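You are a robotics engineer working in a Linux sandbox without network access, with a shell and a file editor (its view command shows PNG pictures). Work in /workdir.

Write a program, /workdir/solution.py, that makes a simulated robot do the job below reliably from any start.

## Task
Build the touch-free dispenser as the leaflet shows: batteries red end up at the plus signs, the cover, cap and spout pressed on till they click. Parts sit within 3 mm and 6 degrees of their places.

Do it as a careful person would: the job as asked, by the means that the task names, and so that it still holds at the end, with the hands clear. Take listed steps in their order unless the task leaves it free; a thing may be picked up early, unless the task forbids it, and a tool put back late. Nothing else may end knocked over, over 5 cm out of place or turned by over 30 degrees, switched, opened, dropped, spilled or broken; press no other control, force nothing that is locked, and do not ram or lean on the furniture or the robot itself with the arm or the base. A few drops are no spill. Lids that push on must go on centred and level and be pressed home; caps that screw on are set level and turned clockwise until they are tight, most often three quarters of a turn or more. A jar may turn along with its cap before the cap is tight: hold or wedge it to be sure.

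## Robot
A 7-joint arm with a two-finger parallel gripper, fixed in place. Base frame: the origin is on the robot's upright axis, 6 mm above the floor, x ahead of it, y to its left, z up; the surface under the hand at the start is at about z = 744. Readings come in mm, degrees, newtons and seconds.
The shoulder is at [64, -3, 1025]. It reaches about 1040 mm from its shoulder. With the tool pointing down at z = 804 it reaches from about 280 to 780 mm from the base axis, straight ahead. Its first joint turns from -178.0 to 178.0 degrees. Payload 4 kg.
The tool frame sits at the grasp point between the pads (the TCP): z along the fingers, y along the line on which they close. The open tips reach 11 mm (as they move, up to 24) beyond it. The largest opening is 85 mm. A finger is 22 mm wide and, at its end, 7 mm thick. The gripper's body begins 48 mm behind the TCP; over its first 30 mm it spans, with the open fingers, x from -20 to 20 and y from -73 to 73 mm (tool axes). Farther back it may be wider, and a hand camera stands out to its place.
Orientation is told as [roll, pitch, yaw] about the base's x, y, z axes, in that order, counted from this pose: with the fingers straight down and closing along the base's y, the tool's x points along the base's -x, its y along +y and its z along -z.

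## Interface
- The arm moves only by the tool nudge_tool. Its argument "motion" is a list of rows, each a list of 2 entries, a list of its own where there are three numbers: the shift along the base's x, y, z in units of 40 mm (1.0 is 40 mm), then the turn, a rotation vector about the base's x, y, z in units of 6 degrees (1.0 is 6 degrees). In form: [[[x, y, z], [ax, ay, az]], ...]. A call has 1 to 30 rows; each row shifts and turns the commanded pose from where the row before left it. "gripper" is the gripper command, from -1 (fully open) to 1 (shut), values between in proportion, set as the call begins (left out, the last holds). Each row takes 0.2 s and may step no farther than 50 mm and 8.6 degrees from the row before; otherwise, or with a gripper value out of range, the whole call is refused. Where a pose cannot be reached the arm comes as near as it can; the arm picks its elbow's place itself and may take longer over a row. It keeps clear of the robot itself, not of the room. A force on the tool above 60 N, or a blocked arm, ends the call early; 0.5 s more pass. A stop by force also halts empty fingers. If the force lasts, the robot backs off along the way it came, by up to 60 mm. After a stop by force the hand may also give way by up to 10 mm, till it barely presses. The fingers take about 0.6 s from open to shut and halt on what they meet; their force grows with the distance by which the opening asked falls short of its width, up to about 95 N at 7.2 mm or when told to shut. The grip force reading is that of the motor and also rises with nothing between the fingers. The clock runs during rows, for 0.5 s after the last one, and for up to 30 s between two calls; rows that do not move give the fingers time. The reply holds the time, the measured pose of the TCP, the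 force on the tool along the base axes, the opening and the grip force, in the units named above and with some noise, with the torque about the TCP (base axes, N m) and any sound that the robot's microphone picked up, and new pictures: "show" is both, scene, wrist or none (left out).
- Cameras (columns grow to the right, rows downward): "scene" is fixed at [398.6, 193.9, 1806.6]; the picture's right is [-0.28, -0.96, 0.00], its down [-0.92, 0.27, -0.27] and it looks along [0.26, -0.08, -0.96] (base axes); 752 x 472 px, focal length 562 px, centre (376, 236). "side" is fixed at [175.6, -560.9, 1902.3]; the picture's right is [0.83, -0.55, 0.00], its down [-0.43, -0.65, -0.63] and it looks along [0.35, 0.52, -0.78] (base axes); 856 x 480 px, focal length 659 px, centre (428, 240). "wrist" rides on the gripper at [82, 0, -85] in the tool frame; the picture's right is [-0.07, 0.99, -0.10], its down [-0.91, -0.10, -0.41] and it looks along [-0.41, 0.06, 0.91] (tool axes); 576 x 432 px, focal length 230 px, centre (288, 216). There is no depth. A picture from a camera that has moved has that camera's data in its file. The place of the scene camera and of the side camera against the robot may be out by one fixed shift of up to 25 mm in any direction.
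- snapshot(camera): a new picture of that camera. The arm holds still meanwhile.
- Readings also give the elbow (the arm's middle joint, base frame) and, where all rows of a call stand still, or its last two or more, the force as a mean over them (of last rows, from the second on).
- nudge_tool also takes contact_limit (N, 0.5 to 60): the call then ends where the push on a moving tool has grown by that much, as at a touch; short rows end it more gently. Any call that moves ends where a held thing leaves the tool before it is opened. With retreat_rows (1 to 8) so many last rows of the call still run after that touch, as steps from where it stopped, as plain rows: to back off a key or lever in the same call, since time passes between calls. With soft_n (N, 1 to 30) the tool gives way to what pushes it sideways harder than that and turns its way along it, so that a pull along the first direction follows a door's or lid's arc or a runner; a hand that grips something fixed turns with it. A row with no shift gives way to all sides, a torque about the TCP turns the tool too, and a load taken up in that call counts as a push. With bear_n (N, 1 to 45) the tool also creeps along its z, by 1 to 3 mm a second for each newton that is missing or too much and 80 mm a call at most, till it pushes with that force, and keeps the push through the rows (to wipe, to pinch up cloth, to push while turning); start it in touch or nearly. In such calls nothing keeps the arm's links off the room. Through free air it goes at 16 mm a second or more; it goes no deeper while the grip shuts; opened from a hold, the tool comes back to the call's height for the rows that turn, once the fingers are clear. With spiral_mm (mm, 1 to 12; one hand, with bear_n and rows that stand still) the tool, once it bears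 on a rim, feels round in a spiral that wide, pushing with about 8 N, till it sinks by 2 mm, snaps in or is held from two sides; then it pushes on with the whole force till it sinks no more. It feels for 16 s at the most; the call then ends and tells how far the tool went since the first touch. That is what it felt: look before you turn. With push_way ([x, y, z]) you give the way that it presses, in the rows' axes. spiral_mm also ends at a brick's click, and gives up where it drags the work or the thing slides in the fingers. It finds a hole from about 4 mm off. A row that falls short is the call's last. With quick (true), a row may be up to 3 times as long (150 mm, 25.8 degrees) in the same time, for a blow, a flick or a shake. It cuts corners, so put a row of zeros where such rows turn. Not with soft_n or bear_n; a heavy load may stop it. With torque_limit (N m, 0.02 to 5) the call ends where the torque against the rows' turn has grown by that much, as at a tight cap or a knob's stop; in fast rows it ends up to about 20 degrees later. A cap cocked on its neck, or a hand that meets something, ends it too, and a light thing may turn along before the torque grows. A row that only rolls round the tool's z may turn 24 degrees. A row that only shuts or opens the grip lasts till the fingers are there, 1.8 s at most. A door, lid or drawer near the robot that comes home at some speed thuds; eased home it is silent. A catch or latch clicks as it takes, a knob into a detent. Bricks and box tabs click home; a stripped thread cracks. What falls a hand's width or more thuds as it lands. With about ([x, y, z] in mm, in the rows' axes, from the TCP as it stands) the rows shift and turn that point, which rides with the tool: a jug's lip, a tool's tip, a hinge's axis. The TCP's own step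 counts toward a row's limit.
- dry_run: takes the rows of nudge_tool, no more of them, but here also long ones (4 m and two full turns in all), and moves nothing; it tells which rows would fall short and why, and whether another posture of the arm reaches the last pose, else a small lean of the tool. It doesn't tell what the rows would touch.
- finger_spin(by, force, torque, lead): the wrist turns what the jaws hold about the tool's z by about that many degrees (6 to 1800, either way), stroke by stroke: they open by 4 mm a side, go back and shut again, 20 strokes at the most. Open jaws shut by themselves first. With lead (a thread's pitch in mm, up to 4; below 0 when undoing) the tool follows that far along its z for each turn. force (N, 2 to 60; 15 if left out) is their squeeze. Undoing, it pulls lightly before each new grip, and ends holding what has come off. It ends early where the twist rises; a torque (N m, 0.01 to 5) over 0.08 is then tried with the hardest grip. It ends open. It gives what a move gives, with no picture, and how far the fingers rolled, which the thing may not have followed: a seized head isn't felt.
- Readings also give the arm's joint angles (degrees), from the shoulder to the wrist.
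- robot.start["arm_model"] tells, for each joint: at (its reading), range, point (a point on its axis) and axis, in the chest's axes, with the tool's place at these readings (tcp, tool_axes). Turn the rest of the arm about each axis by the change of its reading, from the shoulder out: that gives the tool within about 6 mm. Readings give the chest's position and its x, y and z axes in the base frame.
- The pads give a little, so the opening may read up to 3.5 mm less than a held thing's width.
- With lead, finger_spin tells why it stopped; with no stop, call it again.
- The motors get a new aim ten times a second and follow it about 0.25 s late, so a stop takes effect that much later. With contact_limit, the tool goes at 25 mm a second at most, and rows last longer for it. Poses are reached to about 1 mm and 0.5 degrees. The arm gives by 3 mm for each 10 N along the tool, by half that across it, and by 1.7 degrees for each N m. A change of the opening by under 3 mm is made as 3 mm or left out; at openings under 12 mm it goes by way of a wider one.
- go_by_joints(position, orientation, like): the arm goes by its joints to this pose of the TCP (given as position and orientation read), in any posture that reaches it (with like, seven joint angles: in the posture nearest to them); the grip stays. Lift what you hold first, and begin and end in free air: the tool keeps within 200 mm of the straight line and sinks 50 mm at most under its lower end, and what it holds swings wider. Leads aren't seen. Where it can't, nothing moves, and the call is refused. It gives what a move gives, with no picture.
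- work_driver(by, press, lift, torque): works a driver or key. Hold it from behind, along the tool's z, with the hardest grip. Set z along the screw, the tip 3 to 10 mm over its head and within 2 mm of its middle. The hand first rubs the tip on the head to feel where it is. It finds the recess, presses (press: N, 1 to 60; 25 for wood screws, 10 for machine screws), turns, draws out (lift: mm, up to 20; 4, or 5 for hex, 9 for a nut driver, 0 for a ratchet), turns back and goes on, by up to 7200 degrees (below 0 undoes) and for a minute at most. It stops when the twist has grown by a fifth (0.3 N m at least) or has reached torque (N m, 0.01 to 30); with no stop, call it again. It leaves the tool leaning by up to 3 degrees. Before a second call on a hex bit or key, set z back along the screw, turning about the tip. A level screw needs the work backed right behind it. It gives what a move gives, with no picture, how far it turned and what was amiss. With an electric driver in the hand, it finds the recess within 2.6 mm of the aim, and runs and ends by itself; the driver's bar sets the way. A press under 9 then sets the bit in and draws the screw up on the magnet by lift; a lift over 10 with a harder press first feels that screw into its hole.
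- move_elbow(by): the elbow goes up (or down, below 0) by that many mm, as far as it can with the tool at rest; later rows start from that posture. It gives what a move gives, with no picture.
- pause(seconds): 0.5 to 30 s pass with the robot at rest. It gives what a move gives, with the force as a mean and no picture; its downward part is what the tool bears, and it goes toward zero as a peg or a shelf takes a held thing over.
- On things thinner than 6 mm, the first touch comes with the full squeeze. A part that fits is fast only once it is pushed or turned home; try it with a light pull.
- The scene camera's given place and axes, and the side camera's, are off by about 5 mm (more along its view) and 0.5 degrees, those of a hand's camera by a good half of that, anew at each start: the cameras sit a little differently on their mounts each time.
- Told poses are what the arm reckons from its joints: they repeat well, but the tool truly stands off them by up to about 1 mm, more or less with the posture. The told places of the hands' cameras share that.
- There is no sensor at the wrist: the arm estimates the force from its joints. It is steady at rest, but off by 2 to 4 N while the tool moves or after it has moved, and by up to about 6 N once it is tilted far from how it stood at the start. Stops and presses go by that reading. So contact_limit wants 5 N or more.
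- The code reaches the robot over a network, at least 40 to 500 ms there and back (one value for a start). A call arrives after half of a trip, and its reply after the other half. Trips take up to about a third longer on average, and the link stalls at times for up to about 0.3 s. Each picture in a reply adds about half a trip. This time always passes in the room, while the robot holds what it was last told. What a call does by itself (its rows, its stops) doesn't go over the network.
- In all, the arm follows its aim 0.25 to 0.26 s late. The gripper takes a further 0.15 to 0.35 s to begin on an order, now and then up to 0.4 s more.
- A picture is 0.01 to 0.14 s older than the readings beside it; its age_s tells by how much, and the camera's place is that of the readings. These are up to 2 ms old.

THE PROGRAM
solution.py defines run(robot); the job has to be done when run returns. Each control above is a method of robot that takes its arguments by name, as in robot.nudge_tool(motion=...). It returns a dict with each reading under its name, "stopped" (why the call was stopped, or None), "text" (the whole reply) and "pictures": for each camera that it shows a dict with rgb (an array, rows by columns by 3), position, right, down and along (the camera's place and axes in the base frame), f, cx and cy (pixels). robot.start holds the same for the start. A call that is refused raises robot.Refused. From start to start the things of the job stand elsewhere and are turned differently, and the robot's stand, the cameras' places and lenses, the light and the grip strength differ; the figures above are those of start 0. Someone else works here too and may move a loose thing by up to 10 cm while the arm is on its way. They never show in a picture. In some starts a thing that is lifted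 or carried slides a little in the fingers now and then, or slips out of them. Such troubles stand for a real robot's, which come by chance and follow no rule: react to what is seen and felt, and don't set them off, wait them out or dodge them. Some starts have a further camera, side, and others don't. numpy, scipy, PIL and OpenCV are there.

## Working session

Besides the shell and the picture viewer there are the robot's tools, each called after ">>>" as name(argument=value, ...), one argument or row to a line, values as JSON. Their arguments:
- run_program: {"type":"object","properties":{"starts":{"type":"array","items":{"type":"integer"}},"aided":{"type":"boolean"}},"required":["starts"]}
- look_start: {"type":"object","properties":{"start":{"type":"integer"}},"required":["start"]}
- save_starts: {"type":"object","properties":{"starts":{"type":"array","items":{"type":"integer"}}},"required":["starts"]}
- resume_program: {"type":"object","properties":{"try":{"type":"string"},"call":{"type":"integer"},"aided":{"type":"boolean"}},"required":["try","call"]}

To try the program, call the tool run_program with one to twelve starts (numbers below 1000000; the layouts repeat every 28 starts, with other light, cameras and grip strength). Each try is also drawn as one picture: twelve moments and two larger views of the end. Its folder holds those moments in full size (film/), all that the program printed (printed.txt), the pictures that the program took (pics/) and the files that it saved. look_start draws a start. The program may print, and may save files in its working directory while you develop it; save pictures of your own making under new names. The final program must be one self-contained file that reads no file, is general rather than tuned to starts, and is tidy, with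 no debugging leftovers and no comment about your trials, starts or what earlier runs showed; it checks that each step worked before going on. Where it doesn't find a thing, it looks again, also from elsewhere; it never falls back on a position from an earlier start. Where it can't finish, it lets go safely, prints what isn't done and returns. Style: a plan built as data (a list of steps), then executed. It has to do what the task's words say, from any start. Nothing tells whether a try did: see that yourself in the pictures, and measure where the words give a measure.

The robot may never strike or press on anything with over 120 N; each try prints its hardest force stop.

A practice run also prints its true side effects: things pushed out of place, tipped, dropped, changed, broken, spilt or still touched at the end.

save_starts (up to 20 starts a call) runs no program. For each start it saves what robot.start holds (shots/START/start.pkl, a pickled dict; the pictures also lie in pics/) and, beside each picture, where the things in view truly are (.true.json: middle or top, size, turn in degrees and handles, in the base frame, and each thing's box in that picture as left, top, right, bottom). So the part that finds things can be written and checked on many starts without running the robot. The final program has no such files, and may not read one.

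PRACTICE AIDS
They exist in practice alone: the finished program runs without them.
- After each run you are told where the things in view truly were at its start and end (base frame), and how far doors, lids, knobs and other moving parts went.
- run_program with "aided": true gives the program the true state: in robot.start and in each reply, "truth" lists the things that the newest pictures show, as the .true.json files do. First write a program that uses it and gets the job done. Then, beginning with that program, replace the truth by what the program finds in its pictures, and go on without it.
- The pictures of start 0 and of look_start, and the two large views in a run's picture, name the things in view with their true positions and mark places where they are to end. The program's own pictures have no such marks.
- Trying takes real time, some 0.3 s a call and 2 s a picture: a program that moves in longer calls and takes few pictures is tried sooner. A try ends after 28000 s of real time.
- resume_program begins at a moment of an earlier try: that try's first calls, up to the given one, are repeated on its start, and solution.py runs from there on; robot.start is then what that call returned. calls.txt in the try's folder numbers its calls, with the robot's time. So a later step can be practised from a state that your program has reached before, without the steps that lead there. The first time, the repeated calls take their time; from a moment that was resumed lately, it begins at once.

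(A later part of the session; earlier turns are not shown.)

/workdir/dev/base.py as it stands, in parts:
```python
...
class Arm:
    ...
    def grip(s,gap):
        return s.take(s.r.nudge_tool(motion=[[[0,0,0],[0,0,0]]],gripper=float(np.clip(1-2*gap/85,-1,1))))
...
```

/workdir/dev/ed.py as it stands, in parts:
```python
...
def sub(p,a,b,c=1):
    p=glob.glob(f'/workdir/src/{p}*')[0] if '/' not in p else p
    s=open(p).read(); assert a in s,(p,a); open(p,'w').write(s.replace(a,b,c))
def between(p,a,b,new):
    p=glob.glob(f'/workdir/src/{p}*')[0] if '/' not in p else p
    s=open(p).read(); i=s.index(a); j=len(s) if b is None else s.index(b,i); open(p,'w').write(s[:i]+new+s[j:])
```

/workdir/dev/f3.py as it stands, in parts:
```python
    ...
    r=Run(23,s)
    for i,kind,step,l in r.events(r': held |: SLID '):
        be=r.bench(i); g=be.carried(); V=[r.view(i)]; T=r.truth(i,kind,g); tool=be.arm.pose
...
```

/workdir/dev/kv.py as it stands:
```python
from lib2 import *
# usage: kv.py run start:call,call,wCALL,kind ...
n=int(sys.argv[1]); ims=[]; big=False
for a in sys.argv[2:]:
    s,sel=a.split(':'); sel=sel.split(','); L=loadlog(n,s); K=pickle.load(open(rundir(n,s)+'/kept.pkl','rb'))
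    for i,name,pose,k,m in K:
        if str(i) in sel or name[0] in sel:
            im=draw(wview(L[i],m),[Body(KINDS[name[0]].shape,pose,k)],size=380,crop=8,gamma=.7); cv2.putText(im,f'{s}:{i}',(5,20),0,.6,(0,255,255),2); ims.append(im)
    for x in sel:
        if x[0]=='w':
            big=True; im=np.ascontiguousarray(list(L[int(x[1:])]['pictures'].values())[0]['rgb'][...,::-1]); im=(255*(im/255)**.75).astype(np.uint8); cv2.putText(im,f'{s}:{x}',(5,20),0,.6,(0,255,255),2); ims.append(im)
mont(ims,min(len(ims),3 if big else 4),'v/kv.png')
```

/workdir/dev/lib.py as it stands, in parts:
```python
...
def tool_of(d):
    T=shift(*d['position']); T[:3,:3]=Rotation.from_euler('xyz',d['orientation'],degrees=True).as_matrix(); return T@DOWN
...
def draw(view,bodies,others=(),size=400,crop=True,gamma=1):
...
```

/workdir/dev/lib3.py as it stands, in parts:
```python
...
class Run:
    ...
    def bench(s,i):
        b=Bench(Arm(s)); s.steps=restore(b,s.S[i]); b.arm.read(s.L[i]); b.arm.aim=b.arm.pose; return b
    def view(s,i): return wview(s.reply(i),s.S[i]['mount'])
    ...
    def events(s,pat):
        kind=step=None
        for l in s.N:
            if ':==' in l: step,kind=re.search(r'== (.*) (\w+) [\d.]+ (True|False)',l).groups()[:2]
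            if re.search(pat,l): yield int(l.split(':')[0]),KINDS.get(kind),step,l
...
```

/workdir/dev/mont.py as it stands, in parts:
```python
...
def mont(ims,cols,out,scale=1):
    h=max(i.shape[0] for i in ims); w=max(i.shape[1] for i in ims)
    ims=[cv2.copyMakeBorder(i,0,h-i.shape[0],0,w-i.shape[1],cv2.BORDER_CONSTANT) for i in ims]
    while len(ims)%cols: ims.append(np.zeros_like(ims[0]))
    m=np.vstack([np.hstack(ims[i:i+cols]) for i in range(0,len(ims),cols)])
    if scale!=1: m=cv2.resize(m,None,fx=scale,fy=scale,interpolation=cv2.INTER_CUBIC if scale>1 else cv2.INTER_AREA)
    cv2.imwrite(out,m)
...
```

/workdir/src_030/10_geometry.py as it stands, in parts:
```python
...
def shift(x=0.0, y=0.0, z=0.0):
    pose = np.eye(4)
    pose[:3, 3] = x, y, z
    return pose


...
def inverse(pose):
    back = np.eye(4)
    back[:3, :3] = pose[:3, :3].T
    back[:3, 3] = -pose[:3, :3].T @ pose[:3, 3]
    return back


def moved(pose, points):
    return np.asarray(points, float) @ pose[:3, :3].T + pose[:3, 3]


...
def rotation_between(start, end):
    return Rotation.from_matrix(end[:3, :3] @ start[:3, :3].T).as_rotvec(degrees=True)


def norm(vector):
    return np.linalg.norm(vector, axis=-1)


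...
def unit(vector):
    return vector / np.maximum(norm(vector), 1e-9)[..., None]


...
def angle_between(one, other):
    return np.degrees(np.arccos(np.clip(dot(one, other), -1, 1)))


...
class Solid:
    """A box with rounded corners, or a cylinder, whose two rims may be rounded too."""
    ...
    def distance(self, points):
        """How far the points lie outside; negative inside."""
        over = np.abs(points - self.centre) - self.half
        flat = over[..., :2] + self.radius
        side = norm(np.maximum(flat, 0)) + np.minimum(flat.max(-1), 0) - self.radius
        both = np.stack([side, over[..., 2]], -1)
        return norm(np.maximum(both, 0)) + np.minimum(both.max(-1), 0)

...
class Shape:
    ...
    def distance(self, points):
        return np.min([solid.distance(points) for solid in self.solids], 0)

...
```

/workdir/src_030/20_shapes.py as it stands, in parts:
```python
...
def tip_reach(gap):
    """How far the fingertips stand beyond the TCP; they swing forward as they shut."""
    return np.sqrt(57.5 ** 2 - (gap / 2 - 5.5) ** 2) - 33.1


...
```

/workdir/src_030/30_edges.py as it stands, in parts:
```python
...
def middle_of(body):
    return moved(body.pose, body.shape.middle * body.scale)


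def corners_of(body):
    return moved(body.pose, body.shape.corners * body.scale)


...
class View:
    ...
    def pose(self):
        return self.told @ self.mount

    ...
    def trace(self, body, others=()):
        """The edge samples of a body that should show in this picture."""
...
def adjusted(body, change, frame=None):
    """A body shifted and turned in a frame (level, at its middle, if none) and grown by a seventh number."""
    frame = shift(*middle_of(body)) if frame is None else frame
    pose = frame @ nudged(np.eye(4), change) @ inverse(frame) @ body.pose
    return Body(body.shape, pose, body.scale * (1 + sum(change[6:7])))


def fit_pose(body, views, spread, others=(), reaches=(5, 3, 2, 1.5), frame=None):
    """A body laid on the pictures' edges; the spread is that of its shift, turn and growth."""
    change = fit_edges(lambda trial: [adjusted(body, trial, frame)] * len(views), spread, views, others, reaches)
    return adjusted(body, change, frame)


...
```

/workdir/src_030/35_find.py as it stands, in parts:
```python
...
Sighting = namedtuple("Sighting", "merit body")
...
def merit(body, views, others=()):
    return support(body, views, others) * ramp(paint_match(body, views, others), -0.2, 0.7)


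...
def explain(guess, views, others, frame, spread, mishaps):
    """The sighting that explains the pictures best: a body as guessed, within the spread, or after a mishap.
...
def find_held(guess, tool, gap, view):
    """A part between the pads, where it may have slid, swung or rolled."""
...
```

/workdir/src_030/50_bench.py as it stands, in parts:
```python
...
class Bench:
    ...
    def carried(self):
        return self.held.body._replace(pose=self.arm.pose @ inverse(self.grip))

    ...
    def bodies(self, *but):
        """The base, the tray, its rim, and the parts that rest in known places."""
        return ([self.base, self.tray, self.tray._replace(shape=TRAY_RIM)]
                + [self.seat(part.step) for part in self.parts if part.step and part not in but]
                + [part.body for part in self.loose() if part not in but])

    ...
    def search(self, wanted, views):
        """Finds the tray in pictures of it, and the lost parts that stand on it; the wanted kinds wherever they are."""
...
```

View /workdir/v/kv.png

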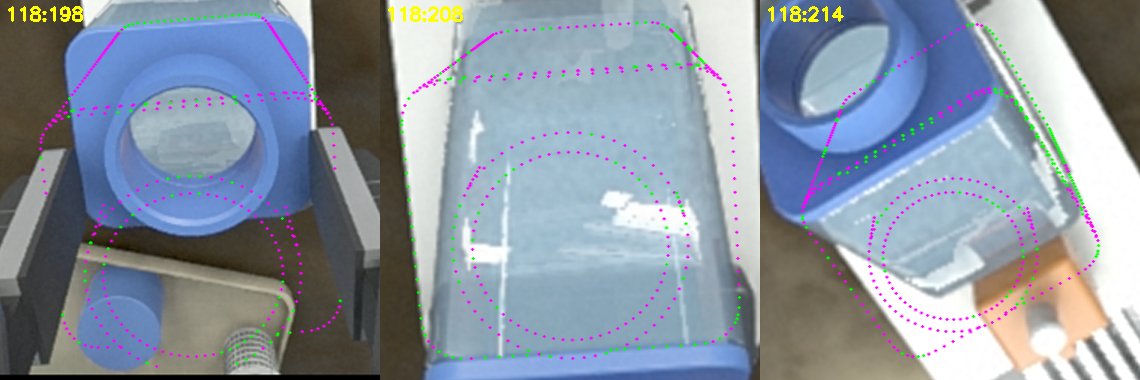

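```bash
cd /workdir && export OMP_NUM_THREADS=1 PYTHONPATH=$PYTHONPATH:dev; cat dev/lib.py dev/lib2.py dev/ed.py | head -90; cat src/30_edges.py; sed -n '/^19[0-9]:==/,/^22[0-9]:==/p' runs/031_start120/notes.txt | cut -c1-150; python dev/kv.py 31 120:210,215,221 
```

```text
import glob,sys,os,pickle,json,time
sys.path.insert(0,'/workdir/dev')
for _f in sorted(glob.glob('/workdir/src/*.py')): exec(compile(open(_f).read(),_f,'exec'))
from mont import mont
np.set_printoptions(precision=2,suppress=True,linewidth=170)
def tool_of(d):
    T=shift(*d['position']); T[:3,:3]=Rotation.from_euler('xyz',d['orientation'],degrees=True).as_matrix(); return T@DOWN
def rundir(n): return glob.glob(f'/workdir/runs/{int(n):03d}_*')[0]
def loadlog(n): return pickle.load(open(rundir(n)+'/log.pkl','rb'))
def wviews(n,mount=np.eye(4)):
    out=[]
    for d in loadlog(n):
        if 'position' in d: last=d
        if 'wrist' in (d.get('pictures') or {}): out.append(View(d['pictures']['wrist'],mount,tool_of(last),last['finger_gap']))
    return out
def draw(view,bodies,others=(),size=400,crop=True,gamma=1):
    tr=[view.trace(b,others) for b in bodies]; px=np.vstack([t.pixels for t in tr]+[np.zeros((0,2))])
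    H,W=view.rgb.shape[:2]
    if crop and len(px): c=(px.max(0)+px.min(0))/2; h=(px.max(0)-px.min(0)).max()/2+(8 if crop is True else crop); k=size/2/h; o=c-h; sz=(size,size)
    else: k=size/H; o=np.zeros(2); sz=(int(W*k),size)
    im=cv2.warpAffine((255*(view.rgb[...,::-1]/255.)**gamma).astype(np.uint8),np.array([[k,0,-k*o[0]],[0,k,-k*o[1]]]),sz,flags=cv2.INTER_CUBIC)
    for t in tr:
        off,cl=view.edge_offsets(t,1.5)
        for p,a,b in zip(t.pixels,off,cl): cv2.circle(im,tuple(int(x*16) for x in (p-o)*k),14,(0,255,0) if abs(a)<.9 and b>.5 else (255,0,255),-1,cv2.LINE_AA,4)
    return im
def fit_shape(f,g,b,vs,sp,O=(),reaches=(3,2,2,1.5,1.5),gs=None):
    from scipy.spatial import cKDTree
    g=np.array(g,float)+.013; g0=g.copy(); gs=np.array([1 if abs(v)>3.5 else .15 for v in g]) if gs is None else np.array(gs)
    for reach in reaches:
        b=b._replace(shape=f(*g)); E=b.shape.edges[:,:3]; tree=cKDTree(E); D=[]
        for e in np.eye(len(g)):
            for h in (1e-3,-1e-3):
                E2=f(*(g+e*h)).edges[:,:3]
                if len(E2)==len(E): D.append((E2-E)/h); break
            else: D.append(0*E)
        A=[];r=[];w=[]
        for v in vs:
            t=v.trace(b,O); off,cl=v.edge_offsets(t,reach); ix=tree.query(t.points)[1]
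            m=lambda pose,P:((v.pixels(moved(pose,P*b.scale))-t.pixels)*t.normals).sum(1)/.01
            A.append(np.stack([m(nudged(b.pose,e*sp*.01),t.points) for e in np.eye(6)]+[m(b.pose,t.points+d[ix]*q*.01) for d,q in zip(D,gs)],1)); r.append(off); w.append(t.weights*cl)
        A=np.vstack(A);r=np.concatenate(r);w=np.concatenate(w); x=np.zeros(A.shape[1])
        for wd in np.geomspace(reach,.4,6):
            ww=w/(1+((A@x-r)/wd)**2); x=np.linalg.solve((A.T*ww)@A+np.eye(len(x)),A.T@(ww*r))
        b=b._replace(pose=nudged(b.pose,x[:6]*sp)); g=np.where(abs(g0)<=3.6,np.maximum(g+x[6:]*gs,.05),g+x[6:]*gs)
    b=b._replace(shape=f(*g))
    print(f.__name__,b.pose[:3,3],b.pose[:3,2],round(heading(b.pose[:,0]),1),dict(zip(f.__code__.co_varnames,g.round(2).tolist())),round(support(b,vs,O),2))
    return b
from lib import *
def note(*a): pass
def keep(*a): pass
def truth_error(*a): return ''
def rundir(n,s=None): return glob.glob(f'/workdir/runs/{int(n):03d}_start{"*" if s is None else s}')[0]
def loadlog(n,s=None):
    L=pickle.load(open(rundir(n,s)+'/log.pkl','rb'))
    for d in L:
        for p in (d.get('pictures') or {}).values():
            if np.ndim(p['rgb'])<3: p['rgb']=cv2.imdecode(p['rgb'],1)
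    return L
def wview(d,mount=np.eye(4)): return View(d['pictures']['wrist'],mount,[Body(gripper_shape(round(d['finger_gap'])),tool_of(d),1.)])
def wviews(n,s=None,mount=np.eye(4)): return [wview(d,mount) for d in loadlog(n,s) if 'wrist' in (d.get('pictures') or {})]
import glob
def sub(p,a,b,c=1):
    p=glob.glob(f'/workdir/src/{p}*')[0] if '/' not in p else p
    s=open(p).read(); assert a in s,(p,a); open(p,'w').write(s.replace(a,b,c))
def between(p,a,b,new):
    p=glob.glob(f'/workdir/src/{p}*')[0] if '/' not in p else p
    s=open(p).read(); i=s.index(a); j=len(s) if b is None else s.index(b,i); open(p,'w').write(s[:i]+new+s[j:])


# ------------------------------------------------------- fitting shapes to edges

Body = namedtuple("Body", "shape pose scale")
Trace = namedtuple("Trace", "points features weights pixels normals")


def middle_of(body):
    return moved(body.pose, body.shape.middle * body.scale)


def corners_of(body):
    return moved(body.pose, body.shape.corners * body.scale)


def resting(shape, scale, point, attitude):
    """A body that rests in an attitude with its middle over a point of a level surface."""
    body = Body(shape, placed(attitude, (0, 0, 0)), scale)
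    return body._replace(pose=placed(attitude, point - np.r_[middle_of(body)[:2], corners_of(body)[:, 2].min()]))


class View:
    """A picture with its camera's pose and the bodies that ride along in front of that camera."""

    def __init__(self, picture, mount=np.eye(4), riders=()):
        self.rgb = np.asarray(picture["rgb"])
        self.smooth = cv2.GaussianBlur(self.rgb.astype(np.float32), (0, 0), 0.6)
        self.focal = picture["f"]
        self.centre = np.array([picture["cx"], picture["cy"]]) - 0.5
        self.told = shift(*picture["position"])
        self.told[:3, :3] = np.c_[picture["right"], picture["down"], picture["along"]]
        self.mount, self.riders = mount, list(riders)

    @property
    def pose(self):
        return self.told @ self.mount

    @property
    def eye(self):
        return self.pose[:3, 3]

    def image_of(self, local):
        return self.centre + self.focal * local[..., :2] / np.maximum(local[..., 2:], 1.0)

    def pixels(self, points):
        return self.image_of(moved(inverse(self.pose), points))

    def on_level(self, pixels, z):
        """Where the pixels' rays meet a level plane."""
        flat = (np.asarray(pixels, float) - self.centre) / self.focal
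        rays = np.insert(flat, 2, 1.0, -1) @ self.pose[:3, :3].T
        return self.eye + rays * (z - self.eye[2]) / np.minimum(rays[..., 2:], -1e-3)

    def frames(self, pixels, border=4):
        size = np.array(self.rgb.shape[1::-1])
        return ((pixels > border) & (pixels < size - 1 - border)).all(-1)

    def shows(self, points, others=(), margin=-0.3):
        """Which points are in the picture and hidden neither by the riders nor by other bodies."""
        shown = self.frames(self.pixels(points))
        for bodies, growth in ((self.riders, margin + 0.8), (others, margin)):
            for shape, pose, scale in bodies:
                local = moved(inverse(pose), np.vstack([points[shown], self.eye])) / scale
                shown[shown] = ~shape.hides(local[:-1], local[-1], growth)
        return shown

    def colours(self, pixels):
        if pixels.size == 0:
            return np.zeros(pixels.shape[:-1] + (3,), np.float32)
        grid = pixels.astype(np.float32).reshape(len(pixels), -1, 2)
        colours = cv2.remap(self.smooth, grid, None, cv2.INTER_CUBIC, borderMode=cv2.BORDER_REPLICATE)
        return colours.reshape(pixels.shape[:-1] + (3,))

    def trace(self, body, others=()):
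        """The edge samples of a body that should show in this picture."""
        edges = body.shape.edges_seen_from(moved(inverse(body.pose), self.eye) / body.scale)
        edges = edges[self.shows(moved(body.pose, edges[:, :3] * body.scale), others)]
        pixels, onward = (self.pixels(moved(body.pose, (edges[:, :3] + step * edges[:, 3:6]) * body.scale))
                          for step in (0.0, 0.1))
        weights = np.minimum(edges[:, 12] * norm(onward - pixels) / 0.4, 1.0)
        return Trace(edges[:, :3], edges[:, 13].astype(int), weights, pixels, unit(onward - pixels)[:, ::-1] * (1, -1))

    def edge_offsets(self, trace, reach):
        """For each sample, how many pixels along its normal an edge lies, and how clear it is."""
        steps = np.arange(-reach - 1.0, reach + 1.01, 0.25)
        line = trace.pixels[:, None] + steps[:, None] * trace.normals[:, None]
        beside = trace.normals[:, None, ::-1] * (1, -1)
        profile = sum(self.colours(line + side * beside) for side in (-1.2, 0.0, 1.2)) / 3
        rise = norm(profile[:, 6:] - profile[:, :-6])
        before, here, after, steps = rise[:, :-2], rise[:, 1:-1], rise[:, 2:], steps[4:-4]
        merit = np.where((here >= before) & (here > after), here / (here + 25) * np.exp(-(steps / reach) ** 2 / 2), 0)
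        best = np.arange(len(merit)), merit.argmax(1)
        fine = (before - after)[best] / np.minimum((before + after - 2 * here)[best], -1e-6) / 8
        clear = np.clip((here[best] - 2.5) / 7, 0, 1) * (merit[best] > 0)
        return steps[best[1]] + np.clip(fine, -0.2, 0.2), clear


def support(body, views, others=(), within=0.9):
    """The share of a body's edges that show where they should; small features count nearly as much as large."""
    found, expected = np.zeros((2, int(body.shape.edges[-1, 13]) + 1))
    for view in views:
        trace = view.trace(body, others)
        offsets, clear = view.edge_offsets(trace, within + 0.6)
        np.add.at(found, trace.features, trace.weights * clear * (np.abs(offsets) < within))
        np.add.at(expected, trace.features, trace.weights)
    return (found / (expected + 15)).sum() / max((expected / (expected + 15)).sum(), 0.8)


def fit_edges(bodies_at, spread, views, others, reaches, guides=None):
    """The parameters, about 0 within their spread, that lay the bodies' edges on the pictures'.

    bodies_at(parameters) gives one body for each view. The edges are first sought at the guides, if any.
    """
    spread = np.asarray(spread, float)
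    values = np.zeros(len(spread))
    cameras = [inverse(view.pose) for view in views]
    for reach in reaches:
        traces = [view.trace(body, others) for view, body in zip(views, guides or bodies_at(values * spread))]
        guides = None
        found = [view.edge_offsets(trace, reach) for view, trace in zip(views, traces)]
        offsets = np.concatenate([offset for offset, _ in found])
        trust = np.concatenate([trace.weights * clear for trace, (_, clear) in zip(traces, found)])

        def misses(trial):
            return np.concatenate([
                ((view.image_of(moved(camera @ body.pose, trace.points * body.scale)) - trace.pixels)
                 * trace.normals).sum(1)
                for view, camera, trace, body in zip(views, cameras, traces, bodies_at(trial * spread))]) - offsets

        miss = misses(values)
        slopes = np.stack([(misses(values + 0.01 * step) - miss) / 0.01 for step in np.eye(len(values))], 1)
        change = np.zeros(len(values))
        for width in np.geomspace(reach, max(reach / 5, 0.4), 6):
            weights = trust / (1 + ((miss + slopes @ change) / width) ** 2)
            change = -np.linalg.solve((slopes.T * weights) @ slopes + np.eye(len(values)),
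                                      slopes.T @ (weights * miss) + values)
        values += change
    return values * spread


def nudged(pose, change, pivot=None):
    """A pose after a turn about a pivot (its own origin if none) and a shift."""
    return shift(*change[:3]) @ about(pose[:3, 3] if pivot is None else pivot, turn(*change[3:6])) @ pose


def adjusted(body, change, frame=None):
    """A body shifted and turned in a frame (level, at its middle, if none) and grown by a seventh number."""
    frame = shift(*middle_of(body)) if frame is None else frame
    pose = frame @ nudged(np.eye(4), change) @ inverse(frame) @ body.pose
    return Body(body.shape, pose, body.scale * (1 + sum(change[6:7])))


def fit_pose(body, views, spread, others=(), reaches=(5, 3, 2, 1.5), frame=None):
    """A body laid on the pictures' edges; the spread is that of its shift, turn and growth."""
    change = fit_edges(lambda trial: [adjusted(body, trial, frame)] * len(views), spread, views, others, reaches)
    return adjusted(body, change, frame)


def fit_mount(guides, views):
    """A body and the wrist camera's seat on the hand, fitted together; the guides are the body in each view.

    For each view the hand may stand a little off its told place.
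    """
    body = guides[0]

    def bodies_at(trial):
        fitted, back = adjusted(body, trial[6:13]), inverse(nudged(np.eye(4), trial))
        return [fitted._replace(pose=shift(*error) @ view.pose @ back @ inverse(view.pose) @ fitted.pose)
                for view, error in zip(views, trial[13:].reshape(-1, 3))]

    spread = (2.5, 2.5, 3, 0.3, 0.3, 0.3) + (8, 8, 12, 0.05, 0.05, 2, 0.05) + (0.5, 0.5, 0.5) * len(views)
    change = fit_edges(bodies_at, spread, views, (), (3, 4, 3, 2, 1.5, 1.5), guides)
    return adjusted(body, change[6:13]), views[0].mount @ nudged(np.eye(4), change)
197:== grille grille 6.79 True lean 17.79 w 58.85 t 423.40
200: look 0.97 [-0.21 -0.07 0.01]  
203: look 0.94 [0.20 -0.10 0.33]  
204: down [0.05 -0.33 -0.36] False
205: grip 0.25 24.80 [-0.04 -0.51 2.04]
206: grip 0.25 48.30 [0.01 -0.41 1.97]
207: lift [0.40 0.10 -1.80]
210: held 0.31 [-0.03 -0.02 -0.34] [-0.04 0.04 -0.12]  59.10
211: align [0.04 0.26] [0.18 -0.19 0.35]
212: in -0.15 of 7.88 True [0.00 0.10 3.60] 1
215: seated 0.02 [-0.43 0.87 5.41] [6.79 3.40 -0.01]  True
221: seated 1.00 [-0.10 -0.03 -1.54] [0.00 -0.16 -0.81]  True
221:== tank tank 0.74 True lean 0.15 w 52.55 t 476.20
```

View /workdir/v/kv.png

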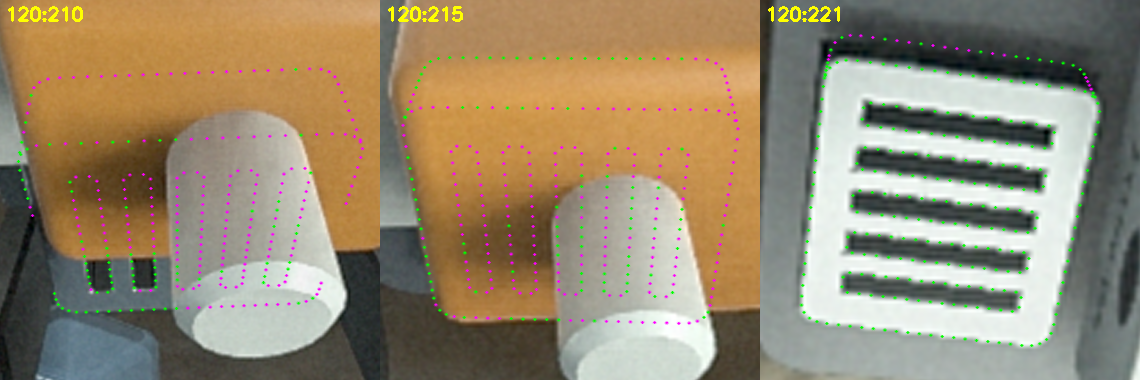

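```bash
cd /workdir && export OMP_NUM_THREADS=1 PYTHONPATH=$PYTHONPATH:dev; cat > dev/h1.py <<'E'
from lib3 import *
r=Run(31,118); b=r.bench(198); v=r.view(198); g=b.carried(); tool=b.arm.pose
print('grip',b.grip.round(2), tip_reach(b.arm.gap))
res=[]
for slide in np.arange(0,50,2.):
  for swing in range(-24,25,6):
    skin = moved(inverse(tool) @ g.pose, np.vstack([solid.skin for solid in g.shape.solids]) * g.scale)
    gap=b.arm.gap
    down = unit(np.cross(tool[:3, 1], np.cross((0, 0, -1), tool[:3, 1])))
    pads = shift(*moved(tool, (0,0,tip_reach(gap)-4)))
    pads[:3, :3] = np.c_[np.cross(tool[:3, 1], down), tool[:3, 1], down]
    body=fit_pose(adjusted(g,(0,0,slide,0,swing,0),pads),[v],(2.5,.3,2.5,.3,2.5,.5),(),(4,2.5,1.5),pads)
    res.append((merit(body,[v]),slide,swing,body))
res.sort(key=lambda x:-x[0])
for m,s,w,body in res[:8]: print(round(m,2),s,w,(body.pose-g.pose)[:3,3],middle_of(body)-middle_of(g),rotation_between(g.pose,body.pose))
mont([draw(v,[x[3]],size=380,crop=8) for x in res[:3]],3,'v/kv.png')
for i in range(193,206): d=r.L[i]; print(i,d['t'],d['position'],d['finger_gap'],d['gripper_force'],d['wrist_force'],len(d['call'][1].get('motion',[])))
E
python dev/h1.py; grep -h SLID runs/031_*/notes.txt runs/023_*/notes.txt | cut -c1-90
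```

```text
grip [[-0.   -1.   -0.    0.  ]
 [-0.98  0.   -0.21  3.55]
 [ 0.21  0.   -0.98 85.41]
 [ 0.    0.    0.    1.  ]] 19.511880787517946
0.56 48.0 -12 [ -5.01  12.08 -44.46] [ -0.89   2.41 -45.59] [10.88  4.68 -0.4 ]
0.55 34.0 -18 [ -5.34  12.1  -28.13] [ -0.4    0.56 -29.73] [13.02  5.63 -0.45]
0.54 46.0 -12 [ -5.28  12.79 -43.45] [ -0.94   2.62 -44.69] [11.45  4.93 -0.35]
0.54 36.0 -18 [ -5.6   12.25 -30.91] [ -0.68   0.91 -32.47] [12.8   5.6  -0.38]
0.53 38.0 -18 [ -5.87  12.63 -31.49] [ -0.84   1.15 -33.1 ] [12.96  5.73 -0.35]
0.52 44.0 -12 [ -5.22  12.61 -41.77] [ -0.83   2.35 -43.04] [11.55  4.98 -0.34]
0.51 32.0 -24 [-10.57  24.71 -27.66] [ -2.46   5.95 -31.98] [21.56  9.39 -0.31]
0.5 42.0 -18 [ -7.14  17.03 -40.13] [ -1.6    4.07 -42.16] [14.66  6.32 -0.38]
193 433.8 [697.4, 381.4, 831.9] 68.5 0.1 [-0.3, 1.7, 2.4] 12
194 435.1 [697.4, 381.4, 832.4] 58.1 28.2 [-0.4, 1.8, 2.4] 1
195 436.9 [697.1, 381.8, 859.0] 57.7 8.5 [2.7, 3.5, -0.4] 5
196 443.6 [639.7, 63.8, 954.1] 57.0 18.9 [2.1, 1.2, 0.7] 30
197 445.2 [639.5, 67.2, 910.0] 57.4 20.1 [0.9, 4.2, 10.3] 4
198 446.1 [639.5, 67.2, 910.0] 57.4 20.5 [1.6, 4.1, 9.6] 1
199 448.7 [639.4, 66.8, 909.8] 57.4 22.3 [1.4, 4.0, 1.9] 5
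200 449.8 [639.3, 63.5, 911.1] 57.4 22.5 [1.3, 4.5, 2.8] 2
201 451.0 [639.3, 63.4, 911.1] 57.7 22.5 [1.3, 4.5, 3.3] 2
202 452.1 [638.7, 63.9, 910.9] 57.4 22.1 [1.0, 3.6, 3.0] 2
203 453.3 [638.6, 63.9, 910.9] 57.4 22.4 [0.8, 3.6, 3.3] 2
204 454.7 [638.0, 65.5, 910.3] 57.7 22.9 [1.7, 3.9, 2.5] 17
205 467.6 [633.1, 75.5, 904.3] 52.5 0.1 [1.5, 1.4, 1.5] 2
209: SLID 0.81 [-0.12 -0.12 -2.08] [0.07 -0.45 0.08]  54.00
267: SLID 0.83 [0.05 -0.14 -1.55] [0.11 -0.05 8.56]  40.90
313: SLID 0.72 [-0.13 0.04 -1.94] [-0.07 -0.20 -0.56]  21.20
193: SLID 0.69 [0.44 0.62 -1.52] [0.00 -0.08 -0.69]  52.80
89: SLID 0.75 [0.03 0.02 -1.86] [0.05 -0.01 -0.00]  14.00
109: SLID 0.59 [-0.06 0.01 -13.92] [-0.03 0.00 0.01]  23.50
94: SLID 0.76 [0.22 0.18 2.60] [0.04 -0.22 0.00]  12.90
111: SLID 0.74 [-0.34 0.03 -1.66] [0.01 -0.01 -0.21] T[0.6,0.6,-0.4] y0 t3 23.90
91: SLID 0.80 [0.06 -0.10 2.14] [-0.15 -0.15 0.00] T[-0.6,-0.4,-2.3] t179 13.00
51: SLID 0.67 [0.15 0.05 3.67] [0.05 -0.19 0.00] T[0.7,1.0,-3.2] t179 13.60
135: SLID 0.75 [0.11 -0.34 -3.98] [-0.01 0.02 -0.11] T[-1.0,-0.0,-0.5] y0 t1 32.40
214: SLID 0.79 [0.13 -0.10 1.79] [-0.07 -0.00 0.02] T[-0.6,0.1,-0.7] t0 27.60
```

View /workdir/v/kv.png

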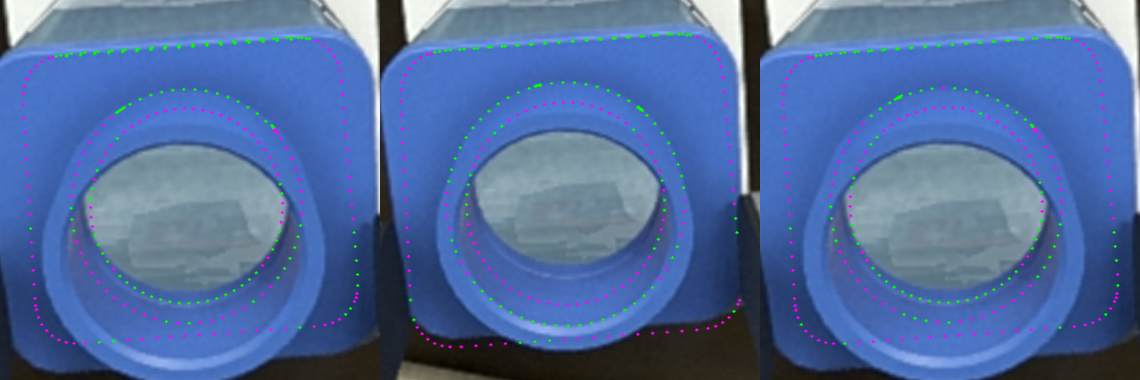

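```bash
cd /workdir && export OMP_NUM_THREADS=1 PYTHONPATH=$PYTHONPATH:dev; cat > dev/h1.py <<'E'
from lib3 import *
r=Run(31,118); b=r.bench(198); v=r.view(198); g=b.carried(); tool=b.arm.pose
res=[]; gap=b.arm.gap
down = unit(np.cross(tool[:3, 1], np.cross((0, 0, -1), tool[:3, 1])))
pads = shift(*moved(tool, (0,0,tip_reach(gap)-4)))
pads[:3, :3] = np.c_[np.cross(tool[:3, 1], down), tool[:3, 1], down]
t=time.time()
for slide in np.arange(-3,25,3.):
 for aside in range(-21,22,3):
  for swing in range(-24,25,6):
    body=fit_pose(adjusted(g,(aside,0,slide,0,swing,0),pads),[v],(2.5,.3,2.5,.3,2.5,.5),(),(4,2.5,1.5),pads)
    res.append((merit(body,[v]),aside,slide,swing,body))
print(len(res),time.time()-t)
res.sort(key=lambda x:-x[0])
for m,a,s,w,body in res[:8]: print(round(m,2),a,s,w,(body.pose-g.pose)[:3,3],middle_of(body)-middle_of(g),rotation_between(g.pose,body.pose))
mont([draw(v,[x[4]],size=380,crop=18) for x in res[:3]],3,'v/kv.png')
print(r.L[195]['text'][:300]); print(r.L[196]['text'][:200])
E
python dev/h1.py
```

```text
1350 25.976001977920532
0.76 12 21.0 0 [  4.99 -13.09 -22.72] [  4.54 -11.54 -22.74] [-1.73 -0.51 -0.27]
0.75 12 24.0 0 [  4.73 -11.79 -22.73] [  4.54 -11.27 -22.73] [-0.59 -0.21 -0.43]
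0.69 15 21.0 6 [  6.85 -15.91 -22.92] [  5.48 -13.   -23.02] [-3.26 -1.54 -0.3 ]
0.68 6 21.0 -12 [ -3.71   8.09 -20.02] [  0.61  -2.13 -21.27] [11.49  4.93 -0.58]
0.68 9 18.0 -12 [ -1.99   4.02 -18.17] [  1.76  -4.93 -19.13] [10.05  4.25 -0.34]
0.68 6 24.0 -12 [ -3.89   8.51 -19.84] [  0.54  -1.96 -21.16] [11.79  5.05 -0.59]
0.67 6 18.0 -18 [ -5.42  12.31 -17.4 ] [ -0.04  -0.59 -19.4 ] [14.58  6.18 -0.6 ]
0.67 3 24.0 -18 [ -4.73  10.53 -18.76] [  0.2   -1.21 -20.41] [13.24  5.65 -0.62]
t: 436.9
position: [697.1, 381.8, 859.0]
orientation: [-0.2, 12.2, -134.4]
wrist_force: [2.7, 3.5, -0.4]
ft_torque: [-0.46, 0.46, -0.13]
finger_gap: 57.7
gripper_force: 8.5
joint angles: [27.9, 62.2, -4.9, 39.0, 0.9, 67.2, 15.6]
elbow: [390.9, 169.1, 1220.9]
joints allow a turn about the tool's z of
t: 443.6
position: [639.7, 63.8, 954.1]
orientation: [0.1, 11.7, 113.3]
wrist_force: [2.1, 1.2, 0.7]
ft_torque: [0.05, 0.71, -0.08]
finger_gap: 57.0
gripper_force: 18.9
joint angles: [25.0, 40.6, 25.1
```

View /workdir/v/kv.png

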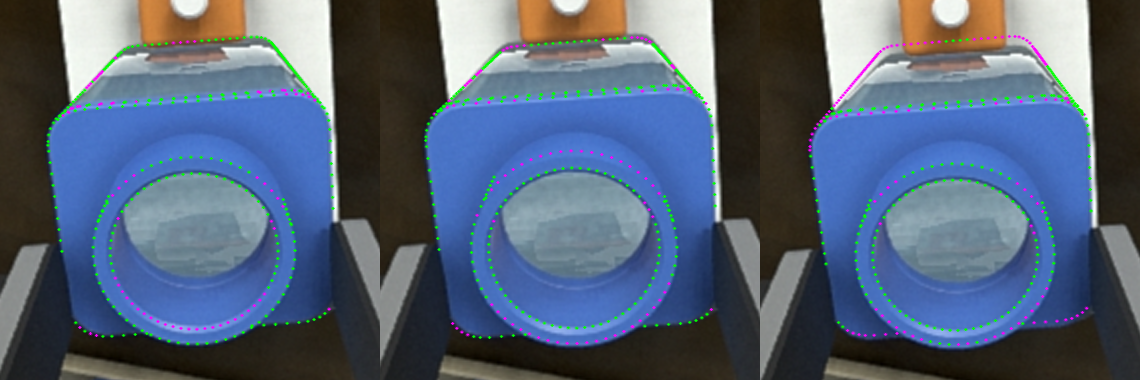

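```bash
cd /workdir && export OMP_NUM_THREADS=1 PYTHONPATH=$PYTHONPATH:dev; cat > /tmp/e1.py <<'E'
from ed import *
between('35','def find_held','def find_leaning','''def find_held(guess, tool, gap, view, others, enough):
    """A part between the pads, where it may have slid or rolled a little or, failing that, slid and swung far."""
    skin = moved(inverse(tool) @ guess.pose, np.vstack([solid.skin for solid in guess.shape.solids]) * guess.scale)
    contact = skin[np.argsort(Solid(22, gap, 0, -15, tip_reach(gap)).distance(skin).clip(0) - abs(skin[:, 1]))[:12]]
    down = unit(np.cross(tool[:3, 1], np.cross((0, 0, -1), tool[:3, 1])))
    pads = shift(*moved(tool, contact.mean(0) * (1, 0, 1)))
    pads[:3, :3] = np.c_[np.cross(tool[:3, 1], down), tool[:3, 1], down]
    slight = [((0, 0, slide, 0, 0, 0), 0.1 + abs(slide) / 300) for slide in np.arange(-7.5, 22, 3)]
    slight += [((aside, 0, 0, 0, 0, 0), 0.12) for aside in (-3, 3)]
    slight += [((0, 0, 0, 0, 0, roll), 0.08) for roll in (-4, 4, -9, 9)]
    gross = [((aside, 0, slide, 0, swing, 0), 0.17 + abs(swing) / 150) for swing in (0, -7, 7, -16, 16)
             for aside in np.arange(-15.75, 16, 4.5) for slide in np.arange(-3, 30, 4.5)]
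    for mishaps in (slight, gross):
        sighting = explain(guess, [view], others, pads, (0.2, 0.3, 0.5, 0.3, 0.3, 0.5), mishaps)
        if sighting.merit > enough:
            break
    return sighting


''')
E
python /tmp/e1.py; cat > dev/h2.py <<'E'
from lib3 import *
# perturb the guess on normal held pictures; see whether the true hold is found again
rng=np.random.default_rng(int(sys.argv[1]))
for s in map(int,sys.argv[2:]):
    r=Run(31,s); K=pickle.load(open(r.dir+'/kept.pkl','rb'))
    for i,kind,step,l in r.events(r' held | SLID '):
        if step in('battery 2','battery 3'): continue
        b=r.bench(i); v=r.view(i); tool=b.arm.pose; gap=b.arm.gap
        true=b.carried()._replace(pose=[k[2] for k in K if k[0]==i][0])
        down = unit(np.cross(tool[:3, 1], np.cross((0, 0, -1), tool[:3, 1])))
        pads = shift(*moved(tool, (0,0,tip_reach(gap)-4))); pads[:3, :3] = np.c_[np.cross(tool[:3, 1], down), tool[:3, 1], down]
        ch=np.array([rng.uniform(-12,12),0,-rng.uniform(0,20),0,rng.choice([0,1])*rng.uniform(-15,15),0])
        if s==118 and i==198: ch*=0
        g=adjusted(true,ch,pads); t=time.time()
        m,body=find_held(g,tool,gap,v,b.bodies(),0.45)
        low=kind.shape.corners[np.argsort(corners_of(true)[:,2])[:20]].mean(0)
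        print(s,kind.name[:5],ch[[0,2,4]].round(),'ref',l.split()[2],'m %.2f'%m,'foot',(moved(body.pose,low)-moved(true.pose,low)).round(1),'tilt %.0f'%angle_between(body.pose[:3,2],true.pose[:3,2]),'%.0fs'%(time.time()-t))
E
python dev/h2.py 1 112 118 119 > /tmp/a.txt 2>&1 & python dev/h2.py 2 114 116 121 > /tmp/b.txt 2>&1; wait; cat /tmp/a.txt /tmp/b.txt
```

```text
112 batte [  0. -19.   0.] ref 0.86 m 0.69 foot [0.2 0.  0.4] tilt 0 0s
112 batte [-5. -8.  0.] ref 0.82 m 0.71 foot [ 0.1 -0.1 -0. ] tilt 0 5s
112 cover [ -2. -11.   0.] ref 0.73 m 0.56 foot [-1.9 -0.9 -1.2] tilt 0 0s
112 pump [ 1. -7.  0.] ref 0.79 m 0.69 foot [ 0.1 -0.2 -0.5] tilt 0 0s
112 grill [-5. -9. -3.] ref 0.90 m 0.53 foot [-2.   4.8 -0.5] tilt 3 0s
112 tank [-7. -5.  0.] ref 0.75 m 0.66 foot [-0.1  0.  -0.2] tilt 0 9s
112 strai [ -5. -10.   0.] ref 0.84 m 0.67 foot [-0.2 -0.  -0.2] tilt 0 8s
112 cap [  5. -11.  -7.] ref 0.86 m 0.69 foot [-0.5 -0.2 -0.7] tilt 1 5s
112 spout [ -8. -19.  -0.] ref 0.72 m 0.56 foot [-2.6  8.2 19.6] tilt 0 0s
118 batte [  3. -16.   3.] ref 0.90 m 0.63 foot [0.1 0.3 0.3] tilt 1 9s
118 batte [10. -1. -1.] ref 0.88 m 0.71 foot [-2.1 -0.5 -5.7] tilt 4 5s
118 cover [-11. -13.  11.] ref 0.66 m 0.49 foot [0.  0.1 1.2] tilt 2 7s
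118 pump [ 2. -5.  0.] ref 0.78 m 0.63 foot [ 0.4 -1.7  1.7] tilt 0 0s
118 grill [  0. -15. -11.] ref 0.91 m 0.46 foot [-0.8  1.9  0.1] tilt 10 0s
118 tank [ 0. -0. -0.] ref 0.24 m 0.59 foot [  4.6 -11.2 -22.8] tilt 0 10s
Traceback (most recent call last):
  File "/workdir/dev/h2.py", line 8, in <module>
    b=r.bench(i); v=r.view(i); tool=b.arm.pose; gap=b.arm.gap
                    ~~~~~~^^^
  File "/workdir/dev/lib3.py", line 15, in view
    def view(s,i): return wview(s.reply(i),s.S[i]['mount'])
                          ~~~~~^^^^^^^^^^^^^^^^^^^^^^^^^^^^
  File "/workdir/dev/lib2.py", line 12, in wview
    def wview(d,mount=np.eye(4)): return View(d['pictures']['wrist'],mount,[Body(gripper_shape(round(d['finger_gap'])),tool_of(d),1.)])
                                              ~~~~~~~~~~~~~^^^^^^^^^
KeyError: 'wrist'
114 batte [-6. -6. -0.] ref 0.86 m 0.53 foot [0.2 5.7 5.8] tilt 0 0s
114 batte [  2. -15.  -9.] ref 0.72 m 0.45 foot [-3.8 -3.7 -5.3] tilt 10 0s
114 cover [-11.  -5.   0.] ref 0.77 m 0.46 foot [-7.8 -7.3  5.4] tilt 0 0s
114 pump [-8. -9.  5.] ref 0.87 m 0.48 foot [-3.3  2.9 -7.7] tilt 5 0s
114 grill [ -2. -13.   5.] ref 0.74 m 0.61 foot [ 0.4 -0.4  0.6] tilt 5 0s
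114 tank [-3. -4. -5.] ref 0.58 m 0.49 foot [-4.3  4.  -0.4] tilt 4 0s
114 strai [  0. -18.  -5.] ref 0.78 m 0.54 foot [-0.   3.1 -0.5] tilt 5 0s
Traceback (most recent call last):
  File "/workdir/dev/h2.py", line 8, in <module>
    b=r.bench(i); v=r.view(i); tool=b.arm.pose; gap=b.arm.gap
                    ~~~~~~^^^
  File "/workdir/dev/lib3.py", line 15, in view
    def view(s,i): return wview(s.reply(i),s.S[i]['mount'])
                          ~~~~~^^^^^^^^^^^^^^^^^^^^^^^^^^^^
  File "/workdir/dev/lib2.py", line 12, in wview
    def wview(d,mount=np.eye(4)): return View(d['pictures']['wrist'],mount,[Body(gripper_shape(round(d['finger_gap'])),tool_of(d),1.)])
                                              ~~~~~~~~~~~~~^^^^^^^^^
KeyError: 'wrist'
```

```bash
cd /workdir && export OMP_NUM_THREADS=1 PYTHONPATH=$PYTHONPATH:dev; cat > /tmp/e1.py <<'E'
from ed import *
sub('35','def find_held(guess, tool, gap, view, others, enough):','def find_held(guess, tool, gap, view, others):')
between('35','    for mishaps in (slight, gross):','def find_leaning','''    best = Sighting(0, guess)
    for mishaps in (slight, gross):
        if best.merit < 0.64:
            sighting = explain(guess, [view], others, pads, (0.2, 0.3, 0.5, 0.3, 0.3, 0.5), mishaps)
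            best = max(best, sighting, key=lambda sighting: sighting.merit)
    return best


''')
sub('/workdir/dev/h2.py',"b.bodies(),0.45)","b.bodies())")
sub('/workdir/dev/h2.py',"r' held | SLID '","r': held |: SLID '")
E
python /tmp/e1.py; python dev/h2.py 1 112 118 119 > /tmp/a.txt 2>&1 & python dev/h2.py 2 114 116 121 > /tmp/b.txt 2>&1; wait; cat /tmp/a.txt /tmp/b.txt | python -c "
import sys,re,numpy as np
n=0
for l in sys.stdin:
    n+=1
    m=re.search(r'foot \[(.*)\] tilt (\d+)',l)
    if not m or np.linalg.norm(np.array(m[1].split(),float))>1.8 or int(m[2])>3: print(l,end='')
print(n)"
```

```text
112 cover [ -2. -11.   0.] ref 0.73 m 0.63 foot [-4.8 -1.7 -5.6] tilt 4 7s
112 spout [ -8. -19.  -0.] ref 0.72 m 0.61 foot [ -3.8  10.  -10.6] tilt 0 6s
118 batte [10. -1. -1.] ref 0.88 m 0.71 foot [-2.1 -0.5 -5.7] tilt 4 6s
118 tank [ 0. -0. -0.] ref 0.24 m 0.59 foot [  4.6 -11.2 -22.8] tilt 0 11s
119 batte [  9. -17.  -1.] ref 0.88 m 0.75 foot [-2.   1.8 -6.4] tilt 4 4s
119 cover [-5. -0.  4.] ref 0.85 m 0.68 foot [ 0.9 -1.1  2.9] tilt 4 5s
114 batte [  2. -15.  -9.] ref 0.72 m 0.67 foot [-1.3 -1.3 -5.6] tilt 4 8s
114 grill [ -2. -13.   5.] ref 0.74 m 0.61 foot [ 0.4 -0.4  0.6] tilt 5 7s
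114 tank [-3. -4. -5.] ref 0.58 m 0.49 foot [-4.3  4.  -0.4] tilt 4 10s
114 spout [-9. -2. 12.] ref 0.83 m 0.63 foot [ 1.3 -1.3 -9.2] tilt 11 7s
116 batte [ -2. -10.  11.] ref 0.78 m 0.71 foot [ -2.1   3.4 -10.7] tilt 4 6s
116 pump [  8. -10.  -0.] ref 0.68 m 0.63 foot [-2.1 -0.8 -2.2] tilt 0 8s
116 grill [  1.  -4. -12.] ref 0.60 m 0.66 foot [-0.6  2.2 -6.9] tilt 5 7s
116 spout [ -1. -10.   4.] ref 0.74 m 0.69 foot [ 1.   0.2 -3.6] tilt 3 0s
121 batte [  3. -10.  14.] ref 0.75 m 0.68 foot [-1.3  2.9 -8.3] tilt 5 6s
121 cover [ -7. -14. -14.] ref 0.59 m 0.66 foot [ 4.4 -9.9 -0.3] tilt 14 0s
121 strai [-1. -6. -0.] ref 0.87 m 0.76 foot [ 0.4 -1.3 -1.5] tilt 0 0s
121 spout [-8. -4. -6.] ref 0.72 m 0.63 foot [-15.3  -6.9  -8.4] tilt 6 7s
53
```

```bash
cd /workdir && export OMP_NUM_THREADS=1 PYTHONPATH=$PYTHONPATH:dev; cat > dev/h3.py <<'E'
from lib3 import *
n=int(sys.argv[1])
for s in map(int,sys.argv[2:]):
    r=Run(n,s); K=pickle.load(open(r.dir+'/kept.pkl','rb'))
    for i,kind,step,l in r.events(r': held |: SLID '):
        b=r.bench(i); v=r.view(i); tool=b.arm.pose; gap=b.arm.gap
        old=b.carried()._replace(pose=[k[2] for k in K if k[0]==i][0]); t=time.time()
        m,body=find_held(b.carried(),tool,gap,v,b.bodies())
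        d=(body.pose-old.pose)[:3,3]
        if m<.64 or norm(d)>.7: print(s,i,kind.name[:5],'ref',l.split()[2],'m %.2f'%m,d.round(1),'tilt %.0f'%angle_between(body.pose[:3,2],old.pose[:3,2]),'%.0fs'%(time.time()-t), len(v.trace(body,b.bodies()).points), len(v.trace(body).points))
E
python dev/h3.py 31 112 113 114 115 116 117 > /tmp/a.txt 2>&1 & python dev/h3.py 31 118 119 120 121 122 123 > /tmp/b.txt 2>&1; wait; cat /tmp/a.txt /tmp/b.txt; python -c "
from lib3 import *
r=Run(31,118); print(tool_of(r.L[198]).round(2)); print(tool_of(r.L[195]).round(2))"; grep -B3 'has swung' runs/031_*/notes.txt | grep -E 'held|SLID' | cut -c1-120
```

```text
114 258 tank ref 0.58 m 0.58 [0. 0. 0.] tilt 0 10s 358 358
116 193 grill ref 0.60 m 0.66 [-0.6  2.1 -6.8] tilt 4 7s 278 278
118 198 tank ref 0.24 m 0.60 [  4.6 -11.4 -22.8] tilt 0 9s 334 359
120 235 tank ref 0.59 m 0.59 [0. 0. 0.] tilt 0 10s 361 361
121 109 cover ref 0.59 m 0.65 [  5.5 -12.2   1.1] tilt 6 7s 112 114
[[  0.39  -0.92   0.08 639.5 ]
 [ -0.9   -0.4   -0.19  67.2 ]
 [  0.2   -0.    -0.98 910.  ]
 [  0.     0.     0.     1.  ]]
[[  0.68   0.71   0.15 697.1 ]
 [  0.7   -0.7    0.15 381.8 ]
 [  0.21  -0.    -0.98 859.  ]
 [  0.     0.     0.     1.  ]]
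runs/031_start113/notes.txt-72: held 0.85 [0.60 0.44 0.31] [0.30 -0.29 4.27]  14.40
runs/031_start114/notes.txt-67: held 0.73 [0.20 -0.47 -0.21] [-0.29 0.06 -4.18]  13.70
runs/031_start116/notes.txt-69: held 0.87 [-0.18 -0.27 -0.45] [-0.18 0.18 -4.00]  13.70
runs/031_start116/notes.txt-267: SLID 0.83 [0.05 -0.14 -1.55] [0.11 -0.05 8.56]  40.90
runs/031_start120/notes.txt-32: held 0.75 [-0.23 -0.22 0.41] [-0.12 0.11 9.03]  14.80
```

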